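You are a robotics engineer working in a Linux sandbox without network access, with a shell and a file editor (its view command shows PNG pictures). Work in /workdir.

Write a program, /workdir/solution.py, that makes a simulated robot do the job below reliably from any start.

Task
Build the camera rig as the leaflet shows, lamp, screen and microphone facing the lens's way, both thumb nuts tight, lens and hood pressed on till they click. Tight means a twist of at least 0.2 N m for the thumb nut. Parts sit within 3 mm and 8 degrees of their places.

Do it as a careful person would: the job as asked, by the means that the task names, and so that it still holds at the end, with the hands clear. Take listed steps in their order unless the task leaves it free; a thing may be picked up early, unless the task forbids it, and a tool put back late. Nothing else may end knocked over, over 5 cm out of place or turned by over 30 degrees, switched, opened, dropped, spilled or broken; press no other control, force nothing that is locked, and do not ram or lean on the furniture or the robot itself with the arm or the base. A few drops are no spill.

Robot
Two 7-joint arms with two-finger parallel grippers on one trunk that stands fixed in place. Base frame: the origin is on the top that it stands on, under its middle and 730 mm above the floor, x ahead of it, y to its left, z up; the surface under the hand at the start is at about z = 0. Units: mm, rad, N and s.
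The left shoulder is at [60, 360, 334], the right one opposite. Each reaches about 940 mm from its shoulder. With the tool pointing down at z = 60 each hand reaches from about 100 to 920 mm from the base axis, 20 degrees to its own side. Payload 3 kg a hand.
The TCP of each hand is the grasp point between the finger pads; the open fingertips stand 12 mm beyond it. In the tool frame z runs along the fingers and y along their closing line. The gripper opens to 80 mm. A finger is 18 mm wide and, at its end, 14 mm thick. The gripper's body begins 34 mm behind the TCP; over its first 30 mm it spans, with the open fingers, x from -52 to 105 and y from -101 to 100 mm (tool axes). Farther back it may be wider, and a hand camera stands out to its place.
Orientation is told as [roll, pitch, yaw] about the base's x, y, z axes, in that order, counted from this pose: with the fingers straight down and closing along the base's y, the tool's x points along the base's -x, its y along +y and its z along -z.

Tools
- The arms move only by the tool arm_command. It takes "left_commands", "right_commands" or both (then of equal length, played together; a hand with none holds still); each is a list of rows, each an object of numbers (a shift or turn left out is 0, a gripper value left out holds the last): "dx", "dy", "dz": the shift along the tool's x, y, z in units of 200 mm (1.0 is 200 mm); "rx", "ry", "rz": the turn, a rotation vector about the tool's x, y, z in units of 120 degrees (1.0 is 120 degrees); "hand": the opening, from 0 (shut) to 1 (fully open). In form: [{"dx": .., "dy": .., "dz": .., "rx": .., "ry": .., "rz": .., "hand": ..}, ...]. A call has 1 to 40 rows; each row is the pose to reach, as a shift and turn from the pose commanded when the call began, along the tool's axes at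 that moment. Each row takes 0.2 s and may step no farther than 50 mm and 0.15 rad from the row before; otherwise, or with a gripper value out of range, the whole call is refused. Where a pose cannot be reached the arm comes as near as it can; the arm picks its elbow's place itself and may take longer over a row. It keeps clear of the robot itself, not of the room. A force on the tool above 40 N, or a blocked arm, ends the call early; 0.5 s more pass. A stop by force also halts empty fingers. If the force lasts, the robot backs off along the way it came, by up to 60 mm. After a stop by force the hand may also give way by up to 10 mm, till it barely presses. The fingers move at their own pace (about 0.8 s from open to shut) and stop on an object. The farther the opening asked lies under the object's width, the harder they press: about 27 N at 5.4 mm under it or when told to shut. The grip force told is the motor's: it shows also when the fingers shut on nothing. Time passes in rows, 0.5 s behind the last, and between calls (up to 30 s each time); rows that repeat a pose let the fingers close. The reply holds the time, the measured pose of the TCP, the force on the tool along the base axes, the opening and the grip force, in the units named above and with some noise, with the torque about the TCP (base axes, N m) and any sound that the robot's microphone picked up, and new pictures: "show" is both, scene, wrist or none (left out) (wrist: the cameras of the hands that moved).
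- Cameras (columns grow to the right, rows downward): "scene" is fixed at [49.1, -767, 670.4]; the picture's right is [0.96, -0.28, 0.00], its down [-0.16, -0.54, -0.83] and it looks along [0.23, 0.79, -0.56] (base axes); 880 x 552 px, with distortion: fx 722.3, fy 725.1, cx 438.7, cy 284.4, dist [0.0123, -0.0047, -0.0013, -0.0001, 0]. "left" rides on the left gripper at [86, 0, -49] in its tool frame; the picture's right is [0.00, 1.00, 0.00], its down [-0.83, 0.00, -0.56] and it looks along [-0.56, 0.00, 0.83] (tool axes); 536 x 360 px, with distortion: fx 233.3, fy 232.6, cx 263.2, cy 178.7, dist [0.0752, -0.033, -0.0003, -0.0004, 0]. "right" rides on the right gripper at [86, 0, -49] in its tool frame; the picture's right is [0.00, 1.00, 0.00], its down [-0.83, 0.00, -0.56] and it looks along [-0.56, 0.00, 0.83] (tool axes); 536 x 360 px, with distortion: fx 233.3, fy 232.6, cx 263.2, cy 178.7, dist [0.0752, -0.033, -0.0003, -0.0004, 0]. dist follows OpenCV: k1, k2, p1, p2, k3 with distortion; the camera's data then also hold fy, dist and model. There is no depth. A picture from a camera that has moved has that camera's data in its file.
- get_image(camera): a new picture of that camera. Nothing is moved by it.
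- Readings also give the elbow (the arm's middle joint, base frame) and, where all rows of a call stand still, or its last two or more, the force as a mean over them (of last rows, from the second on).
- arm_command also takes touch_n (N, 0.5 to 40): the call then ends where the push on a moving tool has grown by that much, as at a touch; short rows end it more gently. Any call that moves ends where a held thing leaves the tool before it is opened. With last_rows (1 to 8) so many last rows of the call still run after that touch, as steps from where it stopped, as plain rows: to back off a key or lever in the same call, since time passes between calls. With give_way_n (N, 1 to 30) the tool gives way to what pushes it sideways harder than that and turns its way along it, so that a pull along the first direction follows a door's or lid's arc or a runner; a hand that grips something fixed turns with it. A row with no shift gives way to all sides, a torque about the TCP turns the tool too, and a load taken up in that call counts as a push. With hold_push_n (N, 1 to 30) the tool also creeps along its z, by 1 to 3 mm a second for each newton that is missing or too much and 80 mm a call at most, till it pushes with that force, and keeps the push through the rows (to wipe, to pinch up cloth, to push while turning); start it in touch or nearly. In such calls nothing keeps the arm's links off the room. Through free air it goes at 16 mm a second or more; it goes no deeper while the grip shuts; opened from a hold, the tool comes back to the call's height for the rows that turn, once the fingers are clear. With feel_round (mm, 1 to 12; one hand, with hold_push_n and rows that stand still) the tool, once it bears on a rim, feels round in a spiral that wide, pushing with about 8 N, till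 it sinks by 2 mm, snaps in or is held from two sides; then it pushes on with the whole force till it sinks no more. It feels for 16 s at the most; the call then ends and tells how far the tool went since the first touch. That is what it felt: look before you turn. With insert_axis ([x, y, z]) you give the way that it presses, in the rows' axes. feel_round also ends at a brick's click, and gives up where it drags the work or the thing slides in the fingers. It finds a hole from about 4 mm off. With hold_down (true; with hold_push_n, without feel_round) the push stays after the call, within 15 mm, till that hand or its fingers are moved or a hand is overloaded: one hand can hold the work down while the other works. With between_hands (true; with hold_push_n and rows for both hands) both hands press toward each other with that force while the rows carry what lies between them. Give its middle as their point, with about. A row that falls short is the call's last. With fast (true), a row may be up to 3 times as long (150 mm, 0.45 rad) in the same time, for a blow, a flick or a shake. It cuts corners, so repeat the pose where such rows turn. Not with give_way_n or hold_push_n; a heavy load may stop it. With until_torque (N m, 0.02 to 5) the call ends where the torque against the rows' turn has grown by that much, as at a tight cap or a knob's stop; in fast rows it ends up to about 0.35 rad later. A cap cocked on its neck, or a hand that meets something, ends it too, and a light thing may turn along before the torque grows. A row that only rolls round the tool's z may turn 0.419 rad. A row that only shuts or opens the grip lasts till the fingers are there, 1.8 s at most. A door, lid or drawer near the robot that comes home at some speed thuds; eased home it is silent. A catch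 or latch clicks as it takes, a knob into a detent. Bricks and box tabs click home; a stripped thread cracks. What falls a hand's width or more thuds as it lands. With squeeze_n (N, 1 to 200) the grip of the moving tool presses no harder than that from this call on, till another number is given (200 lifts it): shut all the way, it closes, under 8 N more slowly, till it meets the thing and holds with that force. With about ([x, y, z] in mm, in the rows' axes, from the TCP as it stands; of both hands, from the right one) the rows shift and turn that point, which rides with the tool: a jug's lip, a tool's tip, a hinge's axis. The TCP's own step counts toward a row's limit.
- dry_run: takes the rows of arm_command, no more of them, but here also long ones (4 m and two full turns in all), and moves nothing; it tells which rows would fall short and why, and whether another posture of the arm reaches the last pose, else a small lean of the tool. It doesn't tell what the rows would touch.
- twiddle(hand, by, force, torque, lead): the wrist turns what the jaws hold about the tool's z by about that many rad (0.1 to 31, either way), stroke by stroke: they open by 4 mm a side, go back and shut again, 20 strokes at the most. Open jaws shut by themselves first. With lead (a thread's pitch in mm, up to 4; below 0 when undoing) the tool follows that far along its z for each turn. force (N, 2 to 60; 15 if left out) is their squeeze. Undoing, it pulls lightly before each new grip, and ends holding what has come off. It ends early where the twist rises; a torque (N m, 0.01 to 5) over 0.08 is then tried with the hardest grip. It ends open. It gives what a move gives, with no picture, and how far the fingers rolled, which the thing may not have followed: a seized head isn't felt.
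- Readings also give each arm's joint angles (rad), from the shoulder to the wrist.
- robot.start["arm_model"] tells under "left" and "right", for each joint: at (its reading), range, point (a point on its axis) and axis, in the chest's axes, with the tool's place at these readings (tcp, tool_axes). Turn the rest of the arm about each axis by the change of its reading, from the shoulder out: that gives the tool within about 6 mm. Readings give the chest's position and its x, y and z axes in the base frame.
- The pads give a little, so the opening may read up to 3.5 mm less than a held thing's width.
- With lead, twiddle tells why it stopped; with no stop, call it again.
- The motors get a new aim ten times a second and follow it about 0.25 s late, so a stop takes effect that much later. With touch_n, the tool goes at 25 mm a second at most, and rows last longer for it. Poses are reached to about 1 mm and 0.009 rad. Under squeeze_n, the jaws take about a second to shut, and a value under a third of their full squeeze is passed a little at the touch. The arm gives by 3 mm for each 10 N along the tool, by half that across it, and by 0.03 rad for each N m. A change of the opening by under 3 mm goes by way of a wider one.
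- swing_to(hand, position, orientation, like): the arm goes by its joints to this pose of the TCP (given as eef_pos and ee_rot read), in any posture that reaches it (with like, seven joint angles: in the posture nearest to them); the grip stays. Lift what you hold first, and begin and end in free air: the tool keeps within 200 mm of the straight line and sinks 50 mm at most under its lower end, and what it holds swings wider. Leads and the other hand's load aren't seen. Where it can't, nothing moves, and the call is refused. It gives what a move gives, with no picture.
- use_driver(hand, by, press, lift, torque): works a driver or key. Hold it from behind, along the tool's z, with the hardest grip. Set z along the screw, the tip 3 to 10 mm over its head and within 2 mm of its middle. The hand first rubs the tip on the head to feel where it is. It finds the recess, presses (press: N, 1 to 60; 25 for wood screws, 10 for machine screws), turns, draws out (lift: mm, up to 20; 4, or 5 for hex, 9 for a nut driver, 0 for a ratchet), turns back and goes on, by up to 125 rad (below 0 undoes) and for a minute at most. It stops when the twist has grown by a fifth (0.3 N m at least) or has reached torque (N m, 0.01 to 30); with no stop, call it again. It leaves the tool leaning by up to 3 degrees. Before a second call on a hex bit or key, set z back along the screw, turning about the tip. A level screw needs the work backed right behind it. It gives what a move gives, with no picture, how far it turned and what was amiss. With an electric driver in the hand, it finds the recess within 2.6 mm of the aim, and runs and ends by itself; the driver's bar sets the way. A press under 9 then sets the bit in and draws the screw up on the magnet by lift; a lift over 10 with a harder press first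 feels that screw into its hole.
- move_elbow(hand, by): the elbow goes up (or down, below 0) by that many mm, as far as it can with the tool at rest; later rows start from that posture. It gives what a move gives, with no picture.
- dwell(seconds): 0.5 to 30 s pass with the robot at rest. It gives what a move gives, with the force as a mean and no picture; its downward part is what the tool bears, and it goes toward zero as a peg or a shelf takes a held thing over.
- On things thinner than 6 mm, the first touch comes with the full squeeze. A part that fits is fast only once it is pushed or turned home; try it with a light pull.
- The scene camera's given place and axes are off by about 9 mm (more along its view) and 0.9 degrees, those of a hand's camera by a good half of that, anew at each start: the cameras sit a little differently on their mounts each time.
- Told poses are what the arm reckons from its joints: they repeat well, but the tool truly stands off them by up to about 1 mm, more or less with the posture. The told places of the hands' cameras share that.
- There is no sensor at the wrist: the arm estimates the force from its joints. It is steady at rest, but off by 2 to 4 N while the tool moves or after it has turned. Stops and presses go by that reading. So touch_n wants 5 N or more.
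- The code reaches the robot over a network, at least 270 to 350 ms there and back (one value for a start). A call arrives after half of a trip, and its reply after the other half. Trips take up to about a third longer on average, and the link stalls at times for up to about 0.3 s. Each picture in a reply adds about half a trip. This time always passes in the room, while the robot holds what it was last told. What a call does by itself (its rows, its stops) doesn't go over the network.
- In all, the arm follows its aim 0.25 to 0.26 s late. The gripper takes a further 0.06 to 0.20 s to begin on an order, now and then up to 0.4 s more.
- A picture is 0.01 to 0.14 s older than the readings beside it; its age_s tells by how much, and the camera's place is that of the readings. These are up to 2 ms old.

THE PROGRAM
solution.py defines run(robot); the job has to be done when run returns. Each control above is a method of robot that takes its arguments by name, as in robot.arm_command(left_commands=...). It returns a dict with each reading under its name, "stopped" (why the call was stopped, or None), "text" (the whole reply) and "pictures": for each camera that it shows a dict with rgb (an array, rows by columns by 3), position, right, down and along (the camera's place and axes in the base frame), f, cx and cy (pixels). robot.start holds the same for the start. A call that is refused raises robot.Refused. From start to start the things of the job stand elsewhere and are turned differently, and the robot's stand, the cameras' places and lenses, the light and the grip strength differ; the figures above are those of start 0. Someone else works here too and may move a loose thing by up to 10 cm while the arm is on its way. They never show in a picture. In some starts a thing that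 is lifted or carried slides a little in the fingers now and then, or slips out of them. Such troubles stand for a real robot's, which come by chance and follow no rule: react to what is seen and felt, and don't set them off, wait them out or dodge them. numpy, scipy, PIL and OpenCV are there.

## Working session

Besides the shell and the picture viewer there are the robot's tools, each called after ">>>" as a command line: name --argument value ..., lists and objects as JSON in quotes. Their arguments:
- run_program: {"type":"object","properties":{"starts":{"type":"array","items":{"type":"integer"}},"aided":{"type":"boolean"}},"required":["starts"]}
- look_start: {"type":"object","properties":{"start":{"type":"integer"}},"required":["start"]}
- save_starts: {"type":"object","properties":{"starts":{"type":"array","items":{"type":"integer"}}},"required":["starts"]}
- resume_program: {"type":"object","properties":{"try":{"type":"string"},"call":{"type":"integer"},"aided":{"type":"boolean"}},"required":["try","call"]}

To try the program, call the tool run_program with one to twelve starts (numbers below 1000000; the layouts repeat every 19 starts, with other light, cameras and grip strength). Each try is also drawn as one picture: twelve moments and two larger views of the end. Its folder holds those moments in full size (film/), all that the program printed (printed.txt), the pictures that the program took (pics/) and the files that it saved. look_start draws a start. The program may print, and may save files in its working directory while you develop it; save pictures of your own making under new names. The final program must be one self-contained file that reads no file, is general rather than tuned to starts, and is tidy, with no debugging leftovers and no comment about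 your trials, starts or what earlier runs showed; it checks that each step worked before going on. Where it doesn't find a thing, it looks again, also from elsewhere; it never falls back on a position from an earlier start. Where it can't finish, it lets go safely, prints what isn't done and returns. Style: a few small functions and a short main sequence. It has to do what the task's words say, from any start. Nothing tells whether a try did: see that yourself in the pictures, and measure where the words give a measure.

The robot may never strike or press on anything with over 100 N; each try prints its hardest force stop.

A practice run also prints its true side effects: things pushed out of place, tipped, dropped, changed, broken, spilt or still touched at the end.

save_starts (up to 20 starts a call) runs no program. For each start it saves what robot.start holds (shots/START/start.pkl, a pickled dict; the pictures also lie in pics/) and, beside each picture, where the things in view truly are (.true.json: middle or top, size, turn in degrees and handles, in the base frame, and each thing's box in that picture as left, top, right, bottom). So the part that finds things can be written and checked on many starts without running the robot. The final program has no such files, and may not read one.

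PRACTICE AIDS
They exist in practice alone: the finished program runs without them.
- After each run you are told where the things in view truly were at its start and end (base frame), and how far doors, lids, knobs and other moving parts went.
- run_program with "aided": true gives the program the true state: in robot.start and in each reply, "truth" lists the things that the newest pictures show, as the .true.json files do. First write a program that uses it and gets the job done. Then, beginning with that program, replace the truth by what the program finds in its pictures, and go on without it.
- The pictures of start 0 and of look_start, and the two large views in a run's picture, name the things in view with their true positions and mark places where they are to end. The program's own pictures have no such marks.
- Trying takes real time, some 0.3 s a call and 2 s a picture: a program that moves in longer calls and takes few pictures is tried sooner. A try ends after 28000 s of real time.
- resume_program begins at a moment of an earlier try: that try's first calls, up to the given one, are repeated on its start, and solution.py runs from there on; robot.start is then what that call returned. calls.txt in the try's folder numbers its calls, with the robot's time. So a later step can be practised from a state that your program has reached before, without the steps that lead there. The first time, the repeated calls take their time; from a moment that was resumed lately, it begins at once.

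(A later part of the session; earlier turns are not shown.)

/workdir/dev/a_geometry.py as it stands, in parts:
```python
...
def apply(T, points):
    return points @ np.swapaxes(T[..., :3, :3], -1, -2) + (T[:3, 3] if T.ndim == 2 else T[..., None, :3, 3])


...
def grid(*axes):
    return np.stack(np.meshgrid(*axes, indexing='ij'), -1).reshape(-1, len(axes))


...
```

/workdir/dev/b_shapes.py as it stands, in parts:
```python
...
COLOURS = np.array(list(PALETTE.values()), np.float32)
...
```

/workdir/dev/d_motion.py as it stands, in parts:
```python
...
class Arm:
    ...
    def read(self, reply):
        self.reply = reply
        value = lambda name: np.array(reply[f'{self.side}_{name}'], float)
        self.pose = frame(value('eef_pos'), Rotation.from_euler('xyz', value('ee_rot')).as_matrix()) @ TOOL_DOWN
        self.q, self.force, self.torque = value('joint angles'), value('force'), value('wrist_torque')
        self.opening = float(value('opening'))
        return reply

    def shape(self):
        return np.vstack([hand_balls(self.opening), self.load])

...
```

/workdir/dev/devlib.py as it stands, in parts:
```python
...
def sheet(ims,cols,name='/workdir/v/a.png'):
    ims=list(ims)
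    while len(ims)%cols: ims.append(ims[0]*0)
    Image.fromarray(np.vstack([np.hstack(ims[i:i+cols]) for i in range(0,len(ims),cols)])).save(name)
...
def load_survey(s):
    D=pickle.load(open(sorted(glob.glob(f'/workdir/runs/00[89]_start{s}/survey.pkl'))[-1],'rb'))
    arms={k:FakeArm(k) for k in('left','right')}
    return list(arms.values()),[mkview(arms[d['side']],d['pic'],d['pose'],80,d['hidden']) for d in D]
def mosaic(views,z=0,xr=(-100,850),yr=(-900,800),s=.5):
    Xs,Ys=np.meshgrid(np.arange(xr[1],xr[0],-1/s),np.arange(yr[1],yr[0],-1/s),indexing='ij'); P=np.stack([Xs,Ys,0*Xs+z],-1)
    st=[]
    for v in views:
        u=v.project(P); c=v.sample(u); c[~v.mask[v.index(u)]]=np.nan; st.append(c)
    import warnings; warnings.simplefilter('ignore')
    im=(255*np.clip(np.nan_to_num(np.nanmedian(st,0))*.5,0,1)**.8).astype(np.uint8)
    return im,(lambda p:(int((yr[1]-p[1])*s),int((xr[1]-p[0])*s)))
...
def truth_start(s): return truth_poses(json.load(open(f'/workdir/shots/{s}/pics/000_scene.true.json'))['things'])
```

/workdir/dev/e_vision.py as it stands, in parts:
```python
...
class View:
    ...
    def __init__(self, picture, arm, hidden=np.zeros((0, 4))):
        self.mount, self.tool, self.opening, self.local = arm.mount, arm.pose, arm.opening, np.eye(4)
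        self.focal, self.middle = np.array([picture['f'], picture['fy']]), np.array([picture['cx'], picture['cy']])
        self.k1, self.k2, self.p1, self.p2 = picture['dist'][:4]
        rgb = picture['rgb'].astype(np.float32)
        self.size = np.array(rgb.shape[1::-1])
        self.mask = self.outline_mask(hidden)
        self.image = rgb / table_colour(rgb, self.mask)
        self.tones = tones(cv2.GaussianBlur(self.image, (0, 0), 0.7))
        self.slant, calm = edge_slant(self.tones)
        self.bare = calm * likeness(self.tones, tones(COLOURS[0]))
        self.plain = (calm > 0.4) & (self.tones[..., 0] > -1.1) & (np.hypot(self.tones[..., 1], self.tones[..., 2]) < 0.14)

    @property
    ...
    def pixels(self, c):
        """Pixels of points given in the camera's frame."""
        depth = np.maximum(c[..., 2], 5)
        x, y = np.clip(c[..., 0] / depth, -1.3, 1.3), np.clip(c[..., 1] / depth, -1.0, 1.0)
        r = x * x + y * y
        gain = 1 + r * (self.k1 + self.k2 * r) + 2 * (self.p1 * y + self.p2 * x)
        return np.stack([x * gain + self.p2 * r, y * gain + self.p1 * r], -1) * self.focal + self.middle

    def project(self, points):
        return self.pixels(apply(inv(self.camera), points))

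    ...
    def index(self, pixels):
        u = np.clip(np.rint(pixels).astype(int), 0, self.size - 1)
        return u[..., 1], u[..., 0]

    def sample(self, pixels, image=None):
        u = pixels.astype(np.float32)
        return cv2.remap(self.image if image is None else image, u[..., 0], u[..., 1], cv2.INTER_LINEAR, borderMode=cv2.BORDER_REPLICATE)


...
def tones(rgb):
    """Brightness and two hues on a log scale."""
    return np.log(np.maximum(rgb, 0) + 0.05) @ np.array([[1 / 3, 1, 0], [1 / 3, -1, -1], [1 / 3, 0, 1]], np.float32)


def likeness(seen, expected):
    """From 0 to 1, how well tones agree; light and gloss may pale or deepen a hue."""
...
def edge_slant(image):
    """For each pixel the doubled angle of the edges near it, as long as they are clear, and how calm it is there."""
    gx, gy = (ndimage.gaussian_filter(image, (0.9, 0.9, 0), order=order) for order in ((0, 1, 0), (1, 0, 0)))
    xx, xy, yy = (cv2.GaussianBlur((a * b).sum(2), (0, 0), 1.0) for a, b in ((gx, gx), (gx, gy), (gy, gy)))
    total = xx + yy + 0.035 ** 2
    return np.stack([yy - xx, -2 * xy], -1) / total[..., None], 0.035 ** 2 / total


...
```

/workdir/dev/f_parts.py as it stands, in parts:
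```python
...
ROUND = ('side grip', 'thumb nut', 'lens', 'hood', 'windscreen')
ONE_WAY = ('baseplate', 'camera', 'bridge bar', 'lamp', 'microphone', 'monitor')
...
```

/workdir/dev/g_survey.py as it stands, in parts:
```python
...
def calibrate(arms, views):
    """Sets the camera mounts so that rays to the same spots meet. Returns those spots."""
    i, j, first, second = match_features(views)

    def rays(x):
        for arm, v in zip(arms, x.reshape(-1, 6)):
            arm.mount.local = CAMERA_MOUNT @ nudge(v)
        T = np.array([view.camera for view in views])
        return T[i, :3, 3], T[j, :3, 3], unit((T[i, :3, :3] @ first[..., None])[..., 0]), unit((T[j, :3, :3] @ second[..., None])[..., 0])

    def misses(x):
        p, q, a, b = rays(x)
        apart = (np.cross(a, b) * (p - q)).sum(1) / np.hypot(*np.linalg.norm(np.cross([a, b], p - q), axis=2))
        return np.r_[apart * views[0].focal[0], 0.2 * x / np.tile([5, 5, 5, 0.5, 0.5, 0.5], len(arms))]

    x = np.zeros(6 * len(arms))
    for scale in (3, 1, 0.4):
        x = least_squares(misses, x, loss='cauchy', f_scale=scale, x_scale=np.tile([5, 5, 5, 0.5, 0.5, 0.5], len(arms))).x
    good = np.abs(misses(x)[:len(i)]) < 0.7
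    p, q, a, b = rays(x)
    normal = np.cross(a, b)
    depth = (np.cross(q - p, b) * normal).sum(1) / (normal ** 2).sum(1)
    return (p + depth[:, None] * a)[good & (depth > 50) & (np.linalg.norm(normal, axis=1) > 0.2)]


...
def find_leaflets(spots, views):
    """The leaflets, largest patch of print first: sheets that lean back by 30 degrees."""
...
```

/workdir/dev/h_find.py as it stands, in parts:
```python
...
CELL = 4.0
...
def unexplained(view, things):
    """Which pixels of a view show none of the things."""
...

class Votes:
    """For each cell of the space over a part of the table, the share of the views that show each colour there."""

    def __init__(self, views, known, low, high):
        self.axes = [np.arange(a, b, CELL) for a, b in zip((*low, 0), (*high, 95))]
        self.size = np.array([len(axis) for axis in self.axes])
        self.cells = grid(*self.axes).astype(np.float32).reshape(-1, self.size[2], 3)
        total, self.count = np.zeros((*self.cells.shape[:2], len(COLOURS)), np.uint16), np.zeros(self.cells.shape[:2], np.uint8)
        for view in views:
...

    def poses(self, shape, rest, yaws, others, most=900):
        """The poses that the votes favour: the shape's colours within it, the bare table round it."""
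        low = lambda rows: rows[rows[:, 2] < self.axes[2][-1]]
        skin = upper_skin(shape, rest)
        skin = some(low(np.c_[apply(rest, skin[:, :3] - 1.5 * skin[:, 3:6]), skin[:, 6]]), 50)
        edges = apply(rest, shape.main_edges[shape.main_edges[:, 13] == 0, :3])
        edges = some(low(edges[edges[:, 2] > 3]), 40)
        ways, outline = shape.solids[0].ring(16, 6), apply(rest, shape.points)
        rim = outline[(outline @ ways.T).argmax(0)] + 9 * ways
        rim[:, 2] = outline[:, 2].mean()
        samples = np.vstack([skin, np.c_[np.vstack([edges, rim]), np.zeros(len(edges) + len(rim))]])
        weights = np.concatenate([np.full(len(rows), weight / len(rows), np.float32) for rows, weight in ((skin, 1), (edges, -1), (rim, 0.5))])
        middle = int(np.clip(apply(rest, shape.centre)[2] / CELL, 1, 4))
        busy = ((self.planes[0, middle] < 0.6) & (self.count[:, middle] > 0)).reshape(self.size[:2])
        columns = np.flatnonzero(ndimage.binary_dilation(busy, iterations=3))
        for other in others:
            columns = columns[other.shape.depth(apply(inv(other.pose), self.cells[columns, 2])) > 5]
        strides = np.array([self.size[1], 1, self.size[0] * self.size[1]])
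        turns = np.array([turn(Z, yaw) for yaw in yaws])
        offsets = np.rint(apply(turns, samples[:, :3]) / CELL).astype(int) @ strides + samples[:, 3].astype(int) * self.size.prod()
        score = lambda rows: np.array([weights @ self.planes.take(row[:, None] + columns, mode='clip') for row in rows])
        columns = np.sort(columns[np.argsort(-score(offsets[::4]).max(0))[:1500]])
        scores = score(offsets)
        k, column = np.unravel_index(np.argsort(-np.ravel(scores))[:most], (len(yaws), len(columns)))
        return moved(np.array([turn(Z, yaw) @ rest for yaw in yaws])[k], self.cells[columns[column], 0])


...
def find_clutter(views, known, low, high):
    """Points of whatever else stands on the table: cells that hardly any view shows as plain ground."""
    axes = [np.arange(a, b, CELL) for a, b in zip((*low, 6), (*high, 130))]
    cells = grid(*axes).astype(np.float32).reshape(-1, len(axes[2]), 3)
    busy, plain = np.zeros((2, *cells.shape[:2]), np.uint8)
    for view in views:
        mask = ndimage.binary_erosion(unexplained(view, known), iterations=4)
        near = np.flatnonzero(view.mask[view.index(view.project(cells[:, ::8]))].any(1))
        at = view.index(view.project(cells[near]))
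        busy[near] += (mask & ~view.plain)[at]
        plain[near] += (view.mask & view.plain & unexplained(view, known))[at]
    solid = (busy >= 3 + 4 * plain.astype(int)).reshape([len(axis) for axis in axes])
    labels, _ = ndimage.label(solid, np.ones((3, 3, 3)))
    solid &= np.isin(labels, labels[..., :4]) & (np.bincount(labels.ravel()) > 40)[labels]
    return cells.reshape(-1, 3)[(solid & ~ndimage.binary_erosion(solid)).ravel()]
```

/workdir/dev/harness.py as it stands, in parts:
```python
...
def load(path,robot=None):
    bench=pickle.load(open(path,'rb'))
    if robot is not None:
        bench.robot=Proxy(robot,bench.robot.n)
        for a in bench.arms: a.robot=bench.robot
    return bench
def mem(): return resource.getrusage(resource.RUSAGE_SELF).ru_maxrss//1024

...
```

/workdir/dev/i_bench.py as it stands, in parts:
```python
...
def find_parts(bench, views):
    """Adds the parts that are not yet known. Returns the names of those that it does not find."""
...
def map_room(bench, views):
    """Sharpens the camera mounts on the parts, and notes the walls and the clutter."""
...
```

View /workdir/v/a.png

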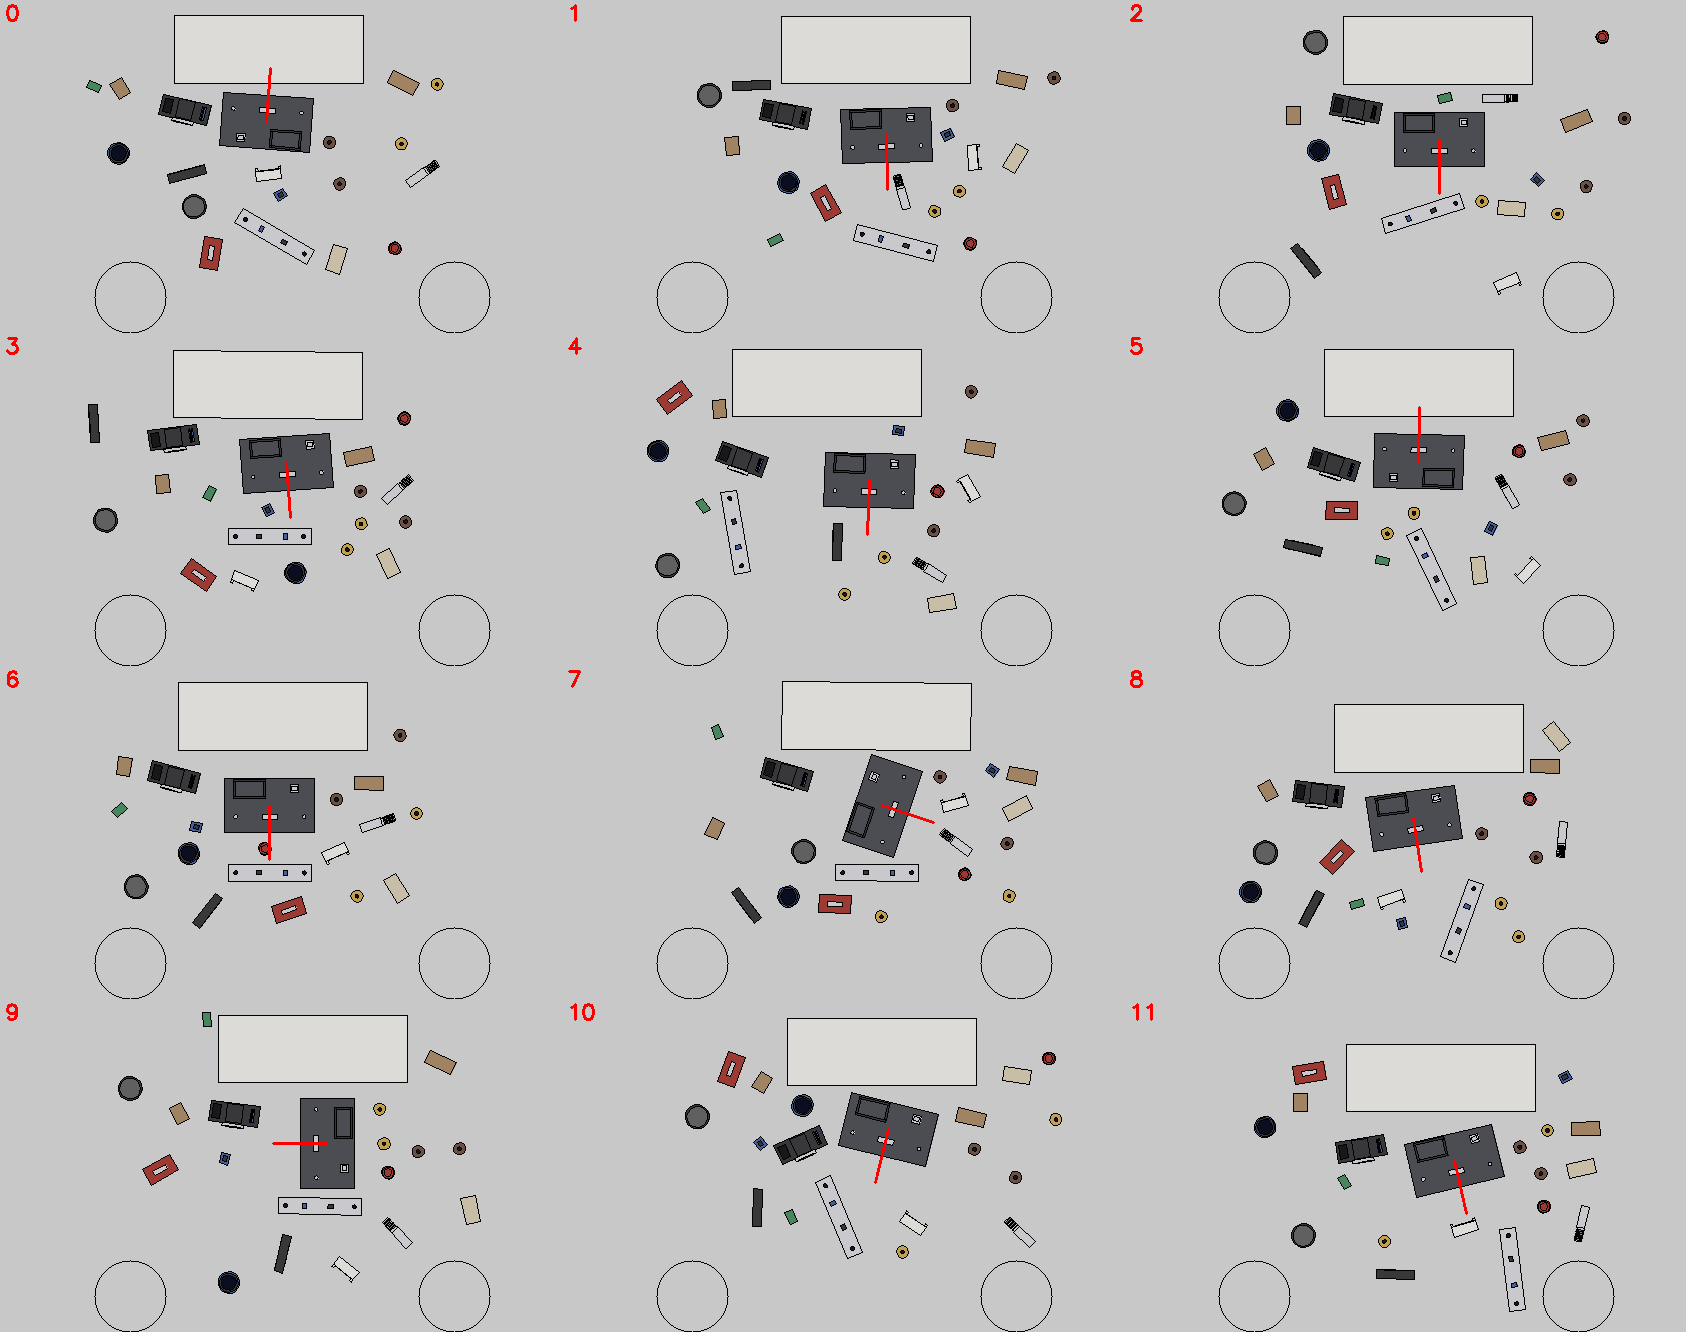

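```bash
cd /workdir/dev; python3 - <<'E'
import re
s=open('e_vision.py').read()
s=s.replace("""        self.tones = tones(cv2.GaussianBlur(self.image, (0, 0), 0.7))
        self.slant, calm = edge_slant(self.tones)
        self.bare = calm * likeness(self.tones, tones(COLOURS[0]))
        self.plain = (calm > 0.4) & (self.tones[..., 0] > -1.1) & (np.hypot(self.tones[..., 1], self.tones[..., 2]) < 0.14)
""","""        tone = tones(cv2.GaussianBlur(self.image, (0, 0), 0.7))
        slant, calm = edge_slant(tone)
        self.tones, self.slant, self.bare = (a.astype(np.float16) for a in (tone, slant, calm * likeness(tone, tones(COLOURS[0]))))
        self.plain = (calm > 0.4) & (tone[..., 0] > -1.1) & (np.hypot(tone[..., 1], tone[..., 2]) < 0.14)
""")
s=s.replace("""    def sample(self, pixels, image=None):
        u = pixels.astype(np.float32)
        return cv2.remap(self.image if image is None else image, u[..., 0]""","""    def sample(self, pixels):
        u = pixels.astype(np.float32)
        return cv2.remap(self.image, u[..., 0]""")
open('e_vision.py','w').write(s)
s=open('h_find.py').read()
a=s.index("class Votes"); b=s.index("    def poses(")
s=s[:a]+'''class Cells:
    """The space over a stretch of the table, as columns of small cubes."""

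    def __init__(self, low, high):
        self.ground = grid(*[np.arange(a, b, CELL) for a, b in zip(low[:2], high)], (0,))
        self.heights = np.arange(low[2], high[2], CELL)
        self.size = np.array([len(np.arange(a, b, CELL)) for a, b in zip(low, high)])

    def seen_in(self, view):
        """Batches of the columns that a view shows, with the pixels of their cubes."""
        near = np.flatnonzero(view.mask[view.index(view.project(self.ground[:, None] + np.outer(self.heights[::8], Z)))].any(1))
        for columns in np.array_split(near, 1 + len(near) // 1500):
            yield columns, view.index(view.project(self.ground[columns, None] + np.outer(self.heights, Z)))


class Votes(Cells):
    """For each cube the share (0 to 255) of the views that show each colour there."""

    def __init__(self, views, known, low, high):
        super().__init__((*low, 0), (*high, 95))
        self.count = np.zeros((len(self.ground), len(self.heights)), np.uint8)
        total = np.zeros((*self.count.shape, len(COLOURS)), np.uint16)
        for view in views:
            mask, tone = unexplained(view, known), view.tones.astype(np.float32)
            looks = np.stack([((likeness(tone, tones(0.85 * colour)) if k else view.bare) * mask * 255).astype(np.uint8) for k, colour in enumerate(COLOURS)], -1)
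            for columns, at in self.seen_in(view):
                total[columns] += looks[at]
                self.count[columns] += mask[at]
        self.planes = np.empty(total.shape[::-1], np.uint8)
        for k, plane in enumerate(self.planes):
            plane[:] = (total[..., k] / (self.count + np.float32(0.5))).T

'''+s[b:]
s=s.replace("self.axes[2][-1]","self.heights[-1]").replace("self.planes[0, middle] < 0.6","self.planes[0, middle] < 150")
s=s.replace("self.cells[columns, 2]","self.ground[columns] + 8 * Z").replace("self.cells[columns[column], 0]","self.ground[columns[column]]")
a=s.index("    axes = [np.arange(a, b, CELL) for a, b in zip((*low, 6)")
s=s[:a]+'''    cells = Cells((*low, 6), (*high, 130))
    busy, plain = np.zeros((2, len(cells.ground), len(cells.heights)), np.uint8)
    for view in views:
        mask = unexplained(view, known)
        signs = ndimage.binary_erosion(mask, iterations=4) & ~view.plain, mask & view.plain
        for columns, at in cells.seen_in(view):
            busy[columns] += signs[0][at]
            plain[columns] += signs[1][at]
    solid = (busy >= 3 + 4 * plain).reshape(cells.size)
    labels, _ = ndimage.label(solid, np.ones((3, 3, 3)))
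    solid &= np.isin(np.arange(labels.max() + 1), labels[..., :4])[labels] & (np.bincount(labels.ravel()) > 40)[labels]
    columns, levels = np.nonzero((solid & ~ndimage.binary_erosion(solid)).reshape(busy.shape))
    return cells.ground[columns] + np.outer(cells.heights[levels], Z)
'''
open('h_find.py','w').write(s)
s=open('g_survey.py').read()
s=s.replace("axis=1) > 0.2)]","axis=1) > 0.14)]")
open('g_survey.py','w').write(s)
E
cat > /tmp/f2.py <<'E'
import sys; sys.path.insert(0,'/workdir/dev')
from harness import *
from devlib import *
from i_bench import *
def go(s):
    t0=time.time(); b=load('/workdir/runs/010_start1/ck_0045_explored.pkl'); arms,V=load_survey(s); real=b.arms; b.arms=arms
    for v in V: del v.rgb
    b.things=find_leaflets(calibrate(arms,V),V); nl=len(b.things); m1=mem()
    missing=find_parts(b,V); m2=mem(); map_room(b,V); truth=truth_start(s); line=[]
    for t in b.things[nl:]:
        n=t.name; g=sorted((gap(T,t.pose) for m,T in truth if m==n),key=lambda g:np.hypot(*g[:2]))
        if g:
            d=np.hypot(*g[0][:2]); a=0 if n in ROUND else abs(g[0][5]) if n in ONE_WAY else min(abs(g[0][5]),180-abs(g[0][5]))
            if (d>2 or a>2.5) and not (n=='thumb nut' and d>25): line.append(f'{n} BAD({d:.0f},{a:.0f})')
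    print(s,f'{time.time()-t0:.0f}s',nl,'leaflets',missing,line,len(b.clutter),m1,m2,mem(),flush=True)
    b.arms=real
    for a,f in zip(real,arms): a.mount=f.mount
    pickle.dump(b,open(f'/tmp/bench{s}.pkl','wb'))
for s in map(int,sys.argv[1:]): go(s)
E
cd /tmp; (python3 f2.py 0 1 2 3 4 5 6 7 8 9 > f2a.txt 2>&1 & python3 f2.py 10 11 12 13 14 15 16 17 18 > f2b.txt 2>&1; wait); cat f2a.txt f2b.txt
```

```text
0 25s 1 leaflets [] [] 18017 249 288 288
1 25s 1 leaflets [] [] 18962 288 301 301
2 28s 1 leaflets [] ['microphone BAD(5,1)'] 17227 301 301 301
3 32s 1 leaflets [] [] 17296 301 302 302
4 34s 1 leaflets [] [] 17943 302 303 303
5 26s 1 leaflets [] [] 18190 303 303 303
6 29s 1 leaflets [] [] 15850 303 303 303
7 27s 1 leaflets [] ['microphone BAD(1,3)'] 17142 303 303 303
8 23s 1 leaflets [] [] 19400 303 303 303
9 21s 1 leaflets [] [] 19009 303 303 303
10 29s 1 leaflets [] [] 16620 247 287 287
11 30s 1 leaflets [] ['microphone BAD(2,3)'] 18286 287 297 297
12 28s 1 leaflets [] [] 19992 297 301 301
13 30s 1 leaflets [] [] 15852 301 302 302
14 30s 1 leaflets [] ['microphone BAD(260,156)'] 15895 302 303 303
15 26s 2 leaflets [] [] 7674 303 303 303
16 27s 1 leaflets [] [] 17439 303 303 303
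17 26s 1 leaflets [] ['microphone BAD(6,0)'] 17520 303 303 303
18 23s 1 leaflets [] [] 16433 303 303 303
```

```bash
cd /workdir; grep -E "close-up|opening|twiddle" runs/015_start10/calls.log | cut -c1-330; grep -B1 -A12 -E "^--- (257|260)" runs/015_start10/texts.log | cut -c1-500 | head -50; tail -3 runs/015_start10/calls.log | cut -c1-400
```

```text
      # close-up release plate 0.78 [ 0.31 -0.61  0.   -0.    0.   -0.01]
      # opening 31.30 32
      # close-up power bank 1.17 [ 1.22 -0.48  0.   -0.   -0.    0.57]
      # opening 32.00 32
      # close-up camera 0.94 [ 0.75  1.42  0.    0.   -0.    0.01]
      # opening 53.00 53
      # close-up memory card 0.96 [-1.33 -0.1   0.    0.    0.   -0.3 ]
      # opening 1.40 2.20
      # close-up battery 1.01 [ 1.4  -0.01 -0.    0.   -0.    1.03]
      # opening 29.20 30
      # close-up side grip 0.51 [  1.27   0.02   0.     0.    -0.   -12.02]
      # opening 27.20 27.80
      # close-up side grip 0.91 [ 1.38  0.03  0.    0.   -0.   -3.89]
      # opening 27.50 27.80
      # close-up bridge bar 1.19 [ 1.08  0.37 -0.   -0.   -0.   -0.03]
      # opening 35.70 36
      # close-up thumb nut 0.89 [ 2.11 -0.02 -0.   -0.   -0.    0.71]
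      # opening 25.80 27
257 t509 twiddle {'hand': 'left', 'by': 20, 'lead': 1.25, 'torque': 0.3} -> [424.8   4.1 128.8] F[-1.8 -1.  -0.9] M[ 0.25 -0.34  0.08] o40.8 g0.1  {'fingers rolled': 18.675, 'strokes': 7}
      # twiddled [  -1.38   -2.12    2.85    0.48    0.18 -170.97] 40.80 ue: [-0.44, 0.04, -0.18] | right_opening: 35.0 | right_gripper_force: 0.2 | right_joint angles: [-0.239, -0.881, -0.009, 2.436, -0.007, 1.588, -0.246] | right_elbow: [-126.1, -315.0, 599.0] | chest position: [0.1, -0.0, 334.0] | chest axes: [[1.0, 0.0, 0.0]
259 t573 twiddle {'hand': 'left', 'by': 20, 'lead': 1.25, 'torque': 0.3} -> [424.6   3.  125.8] F[-1.1  0.5 -0.7] M[ 0.02 -0.17  0.08] o40.8 g0.1  {'fingers rolled': 15.708, 'strokes': 6}
      # twiddled [  -0.26   -2.24   -0.14    0.49   -1.03 -171.95] 40.80 que: [-0.61, 0.01, -0.2] | right_opening: 35.0 | right_gripper_force: 0.0 | right_joint angles: [-0.239, -0.881, -0.009, 2.436, -0.007, 1.588, -0.246] | right_elbow: [-126.1, -315.0, 599.0] | chest position: [0.1, -0.0, 334.0] | chest axes: [[1.0, 0.0, 0.0]
261 t611 twiddle {'hand': 'left', 'by': 20, 'lead': 1.25, 'torque': 0.3} -> [423.7   4.  125.6] F[-1.3 -0.7  0.2] M[ 0.08 -0.22  0.07] o40.8 g0.1 the twist at the wrist rose to the torque asked for {'fingers rolled': 4.992, 'strokes': 4}
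      # twiddled [  -0.36   -2.82   -0.34   -0.7    -0.8  -103.08] 40.80 _force: 0.0 | right_joint angles: [-0.239, -0.881, -0.009, 2.436, -0.007, 1.588, -0.246] | right_elbow: [-126.1, -315.0, 599.0] | chest position: [0.1, -0.0, 334.0] | chest axes: [[1.0, 0.0, 0.0], [0.0, 1.0, 0.0], [0.0, 0.0, 1.0]] | fingers rolled: 4.992 | 
      # close-up lens 0.62 [ 0.23  0.66  0.    0.    0.   14.02]
      # opening 46.90 48
      # close-up hood 0.76 [ 1.66  2.02  0.    0.    0.   27.99]
      # opening 51.70 53.60
      # close-up shock mount 1.07 [-1.64 -0.08  0.    0.    0.   -1.56]
      # opening 23.80 24
      # close-up lamp 0.93 [ 0.45  0.71 -0.    0.    0.    1.4 ]
      # opening 21.80 22
stopped in row 5 (left hand): the force on the tool changed by as much as was asked; the commanded pose now lies on the row's line, as far along as the tool got
--- 257
clock: 509.3
left_eef_pos: [424.8, 4.1, 128.8]
left_ee_rot: [-0.004, 0.011, 1.487]
left_force: [-1.8, -1.0, -0.9]
left_mean force: [-1.89, -1.39, -1.48]
left_wrist_torque: [0.25, -0.34, 0.08]
left_opening: 40.8
left_gripper_force: 0.1
left_joint angles: [-0.286, 0.459, 1.016, 2.337, -0.66, 0.651, -3.566]
left_elbow: [251.0, 343.0, 598.0]
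right_eef_pos: [329.9, -429.7, 479.8]
right_ee_rot: [0.0, 0.002, 0.002]
      # ===== microphone left 19 -0.26
364 t799 arm_command {'left_commands': 1} -> [407.8 -62.1 210.4] F[ 0.6  0.4 -1.3] M[ 0.11  0.01 -0.14] o34.7 g0.2  
365 swing_to {'hand': 'left', 'position': [209.95, -360.4, 81.99]} REFUSED it found no way there; nothing moved
```

```bash
cd /workdir
cat > /tmp/l1.py <<'E'
import sys; sys.path.insert(0,'/workdir/dev')
from harness import *
from devlib import *
from i_bench import *
ims=[]
for s in map(int,sys.argv[1:]):
    arms,V=load_survey(s); P=calibrate(arms,V)
    im,px=mosaic(V,z=15,s=.45)
    im=np.ascontiguousarray(im)
    for p in P:
        if p[2]>20 and p[2]<300: cv2.circle(im,px(p),1,(255,0,0),-1)
    for t in load(f'/tmp/bench{s}.pkl').things:
        for so in t.shape.solids[:2]: cv2.polylines(im,[cv2.convexHull(np.array([px(p) for p in apply(t.pose,so.hull)]))],True,(0,255,0) if t.name!='microphone' else (255,0,255))
    ims.append(im)
sheet(ims,2)
E
python3 /tmp/l1.py 14 1 4 9
```

```text
(no output)
```

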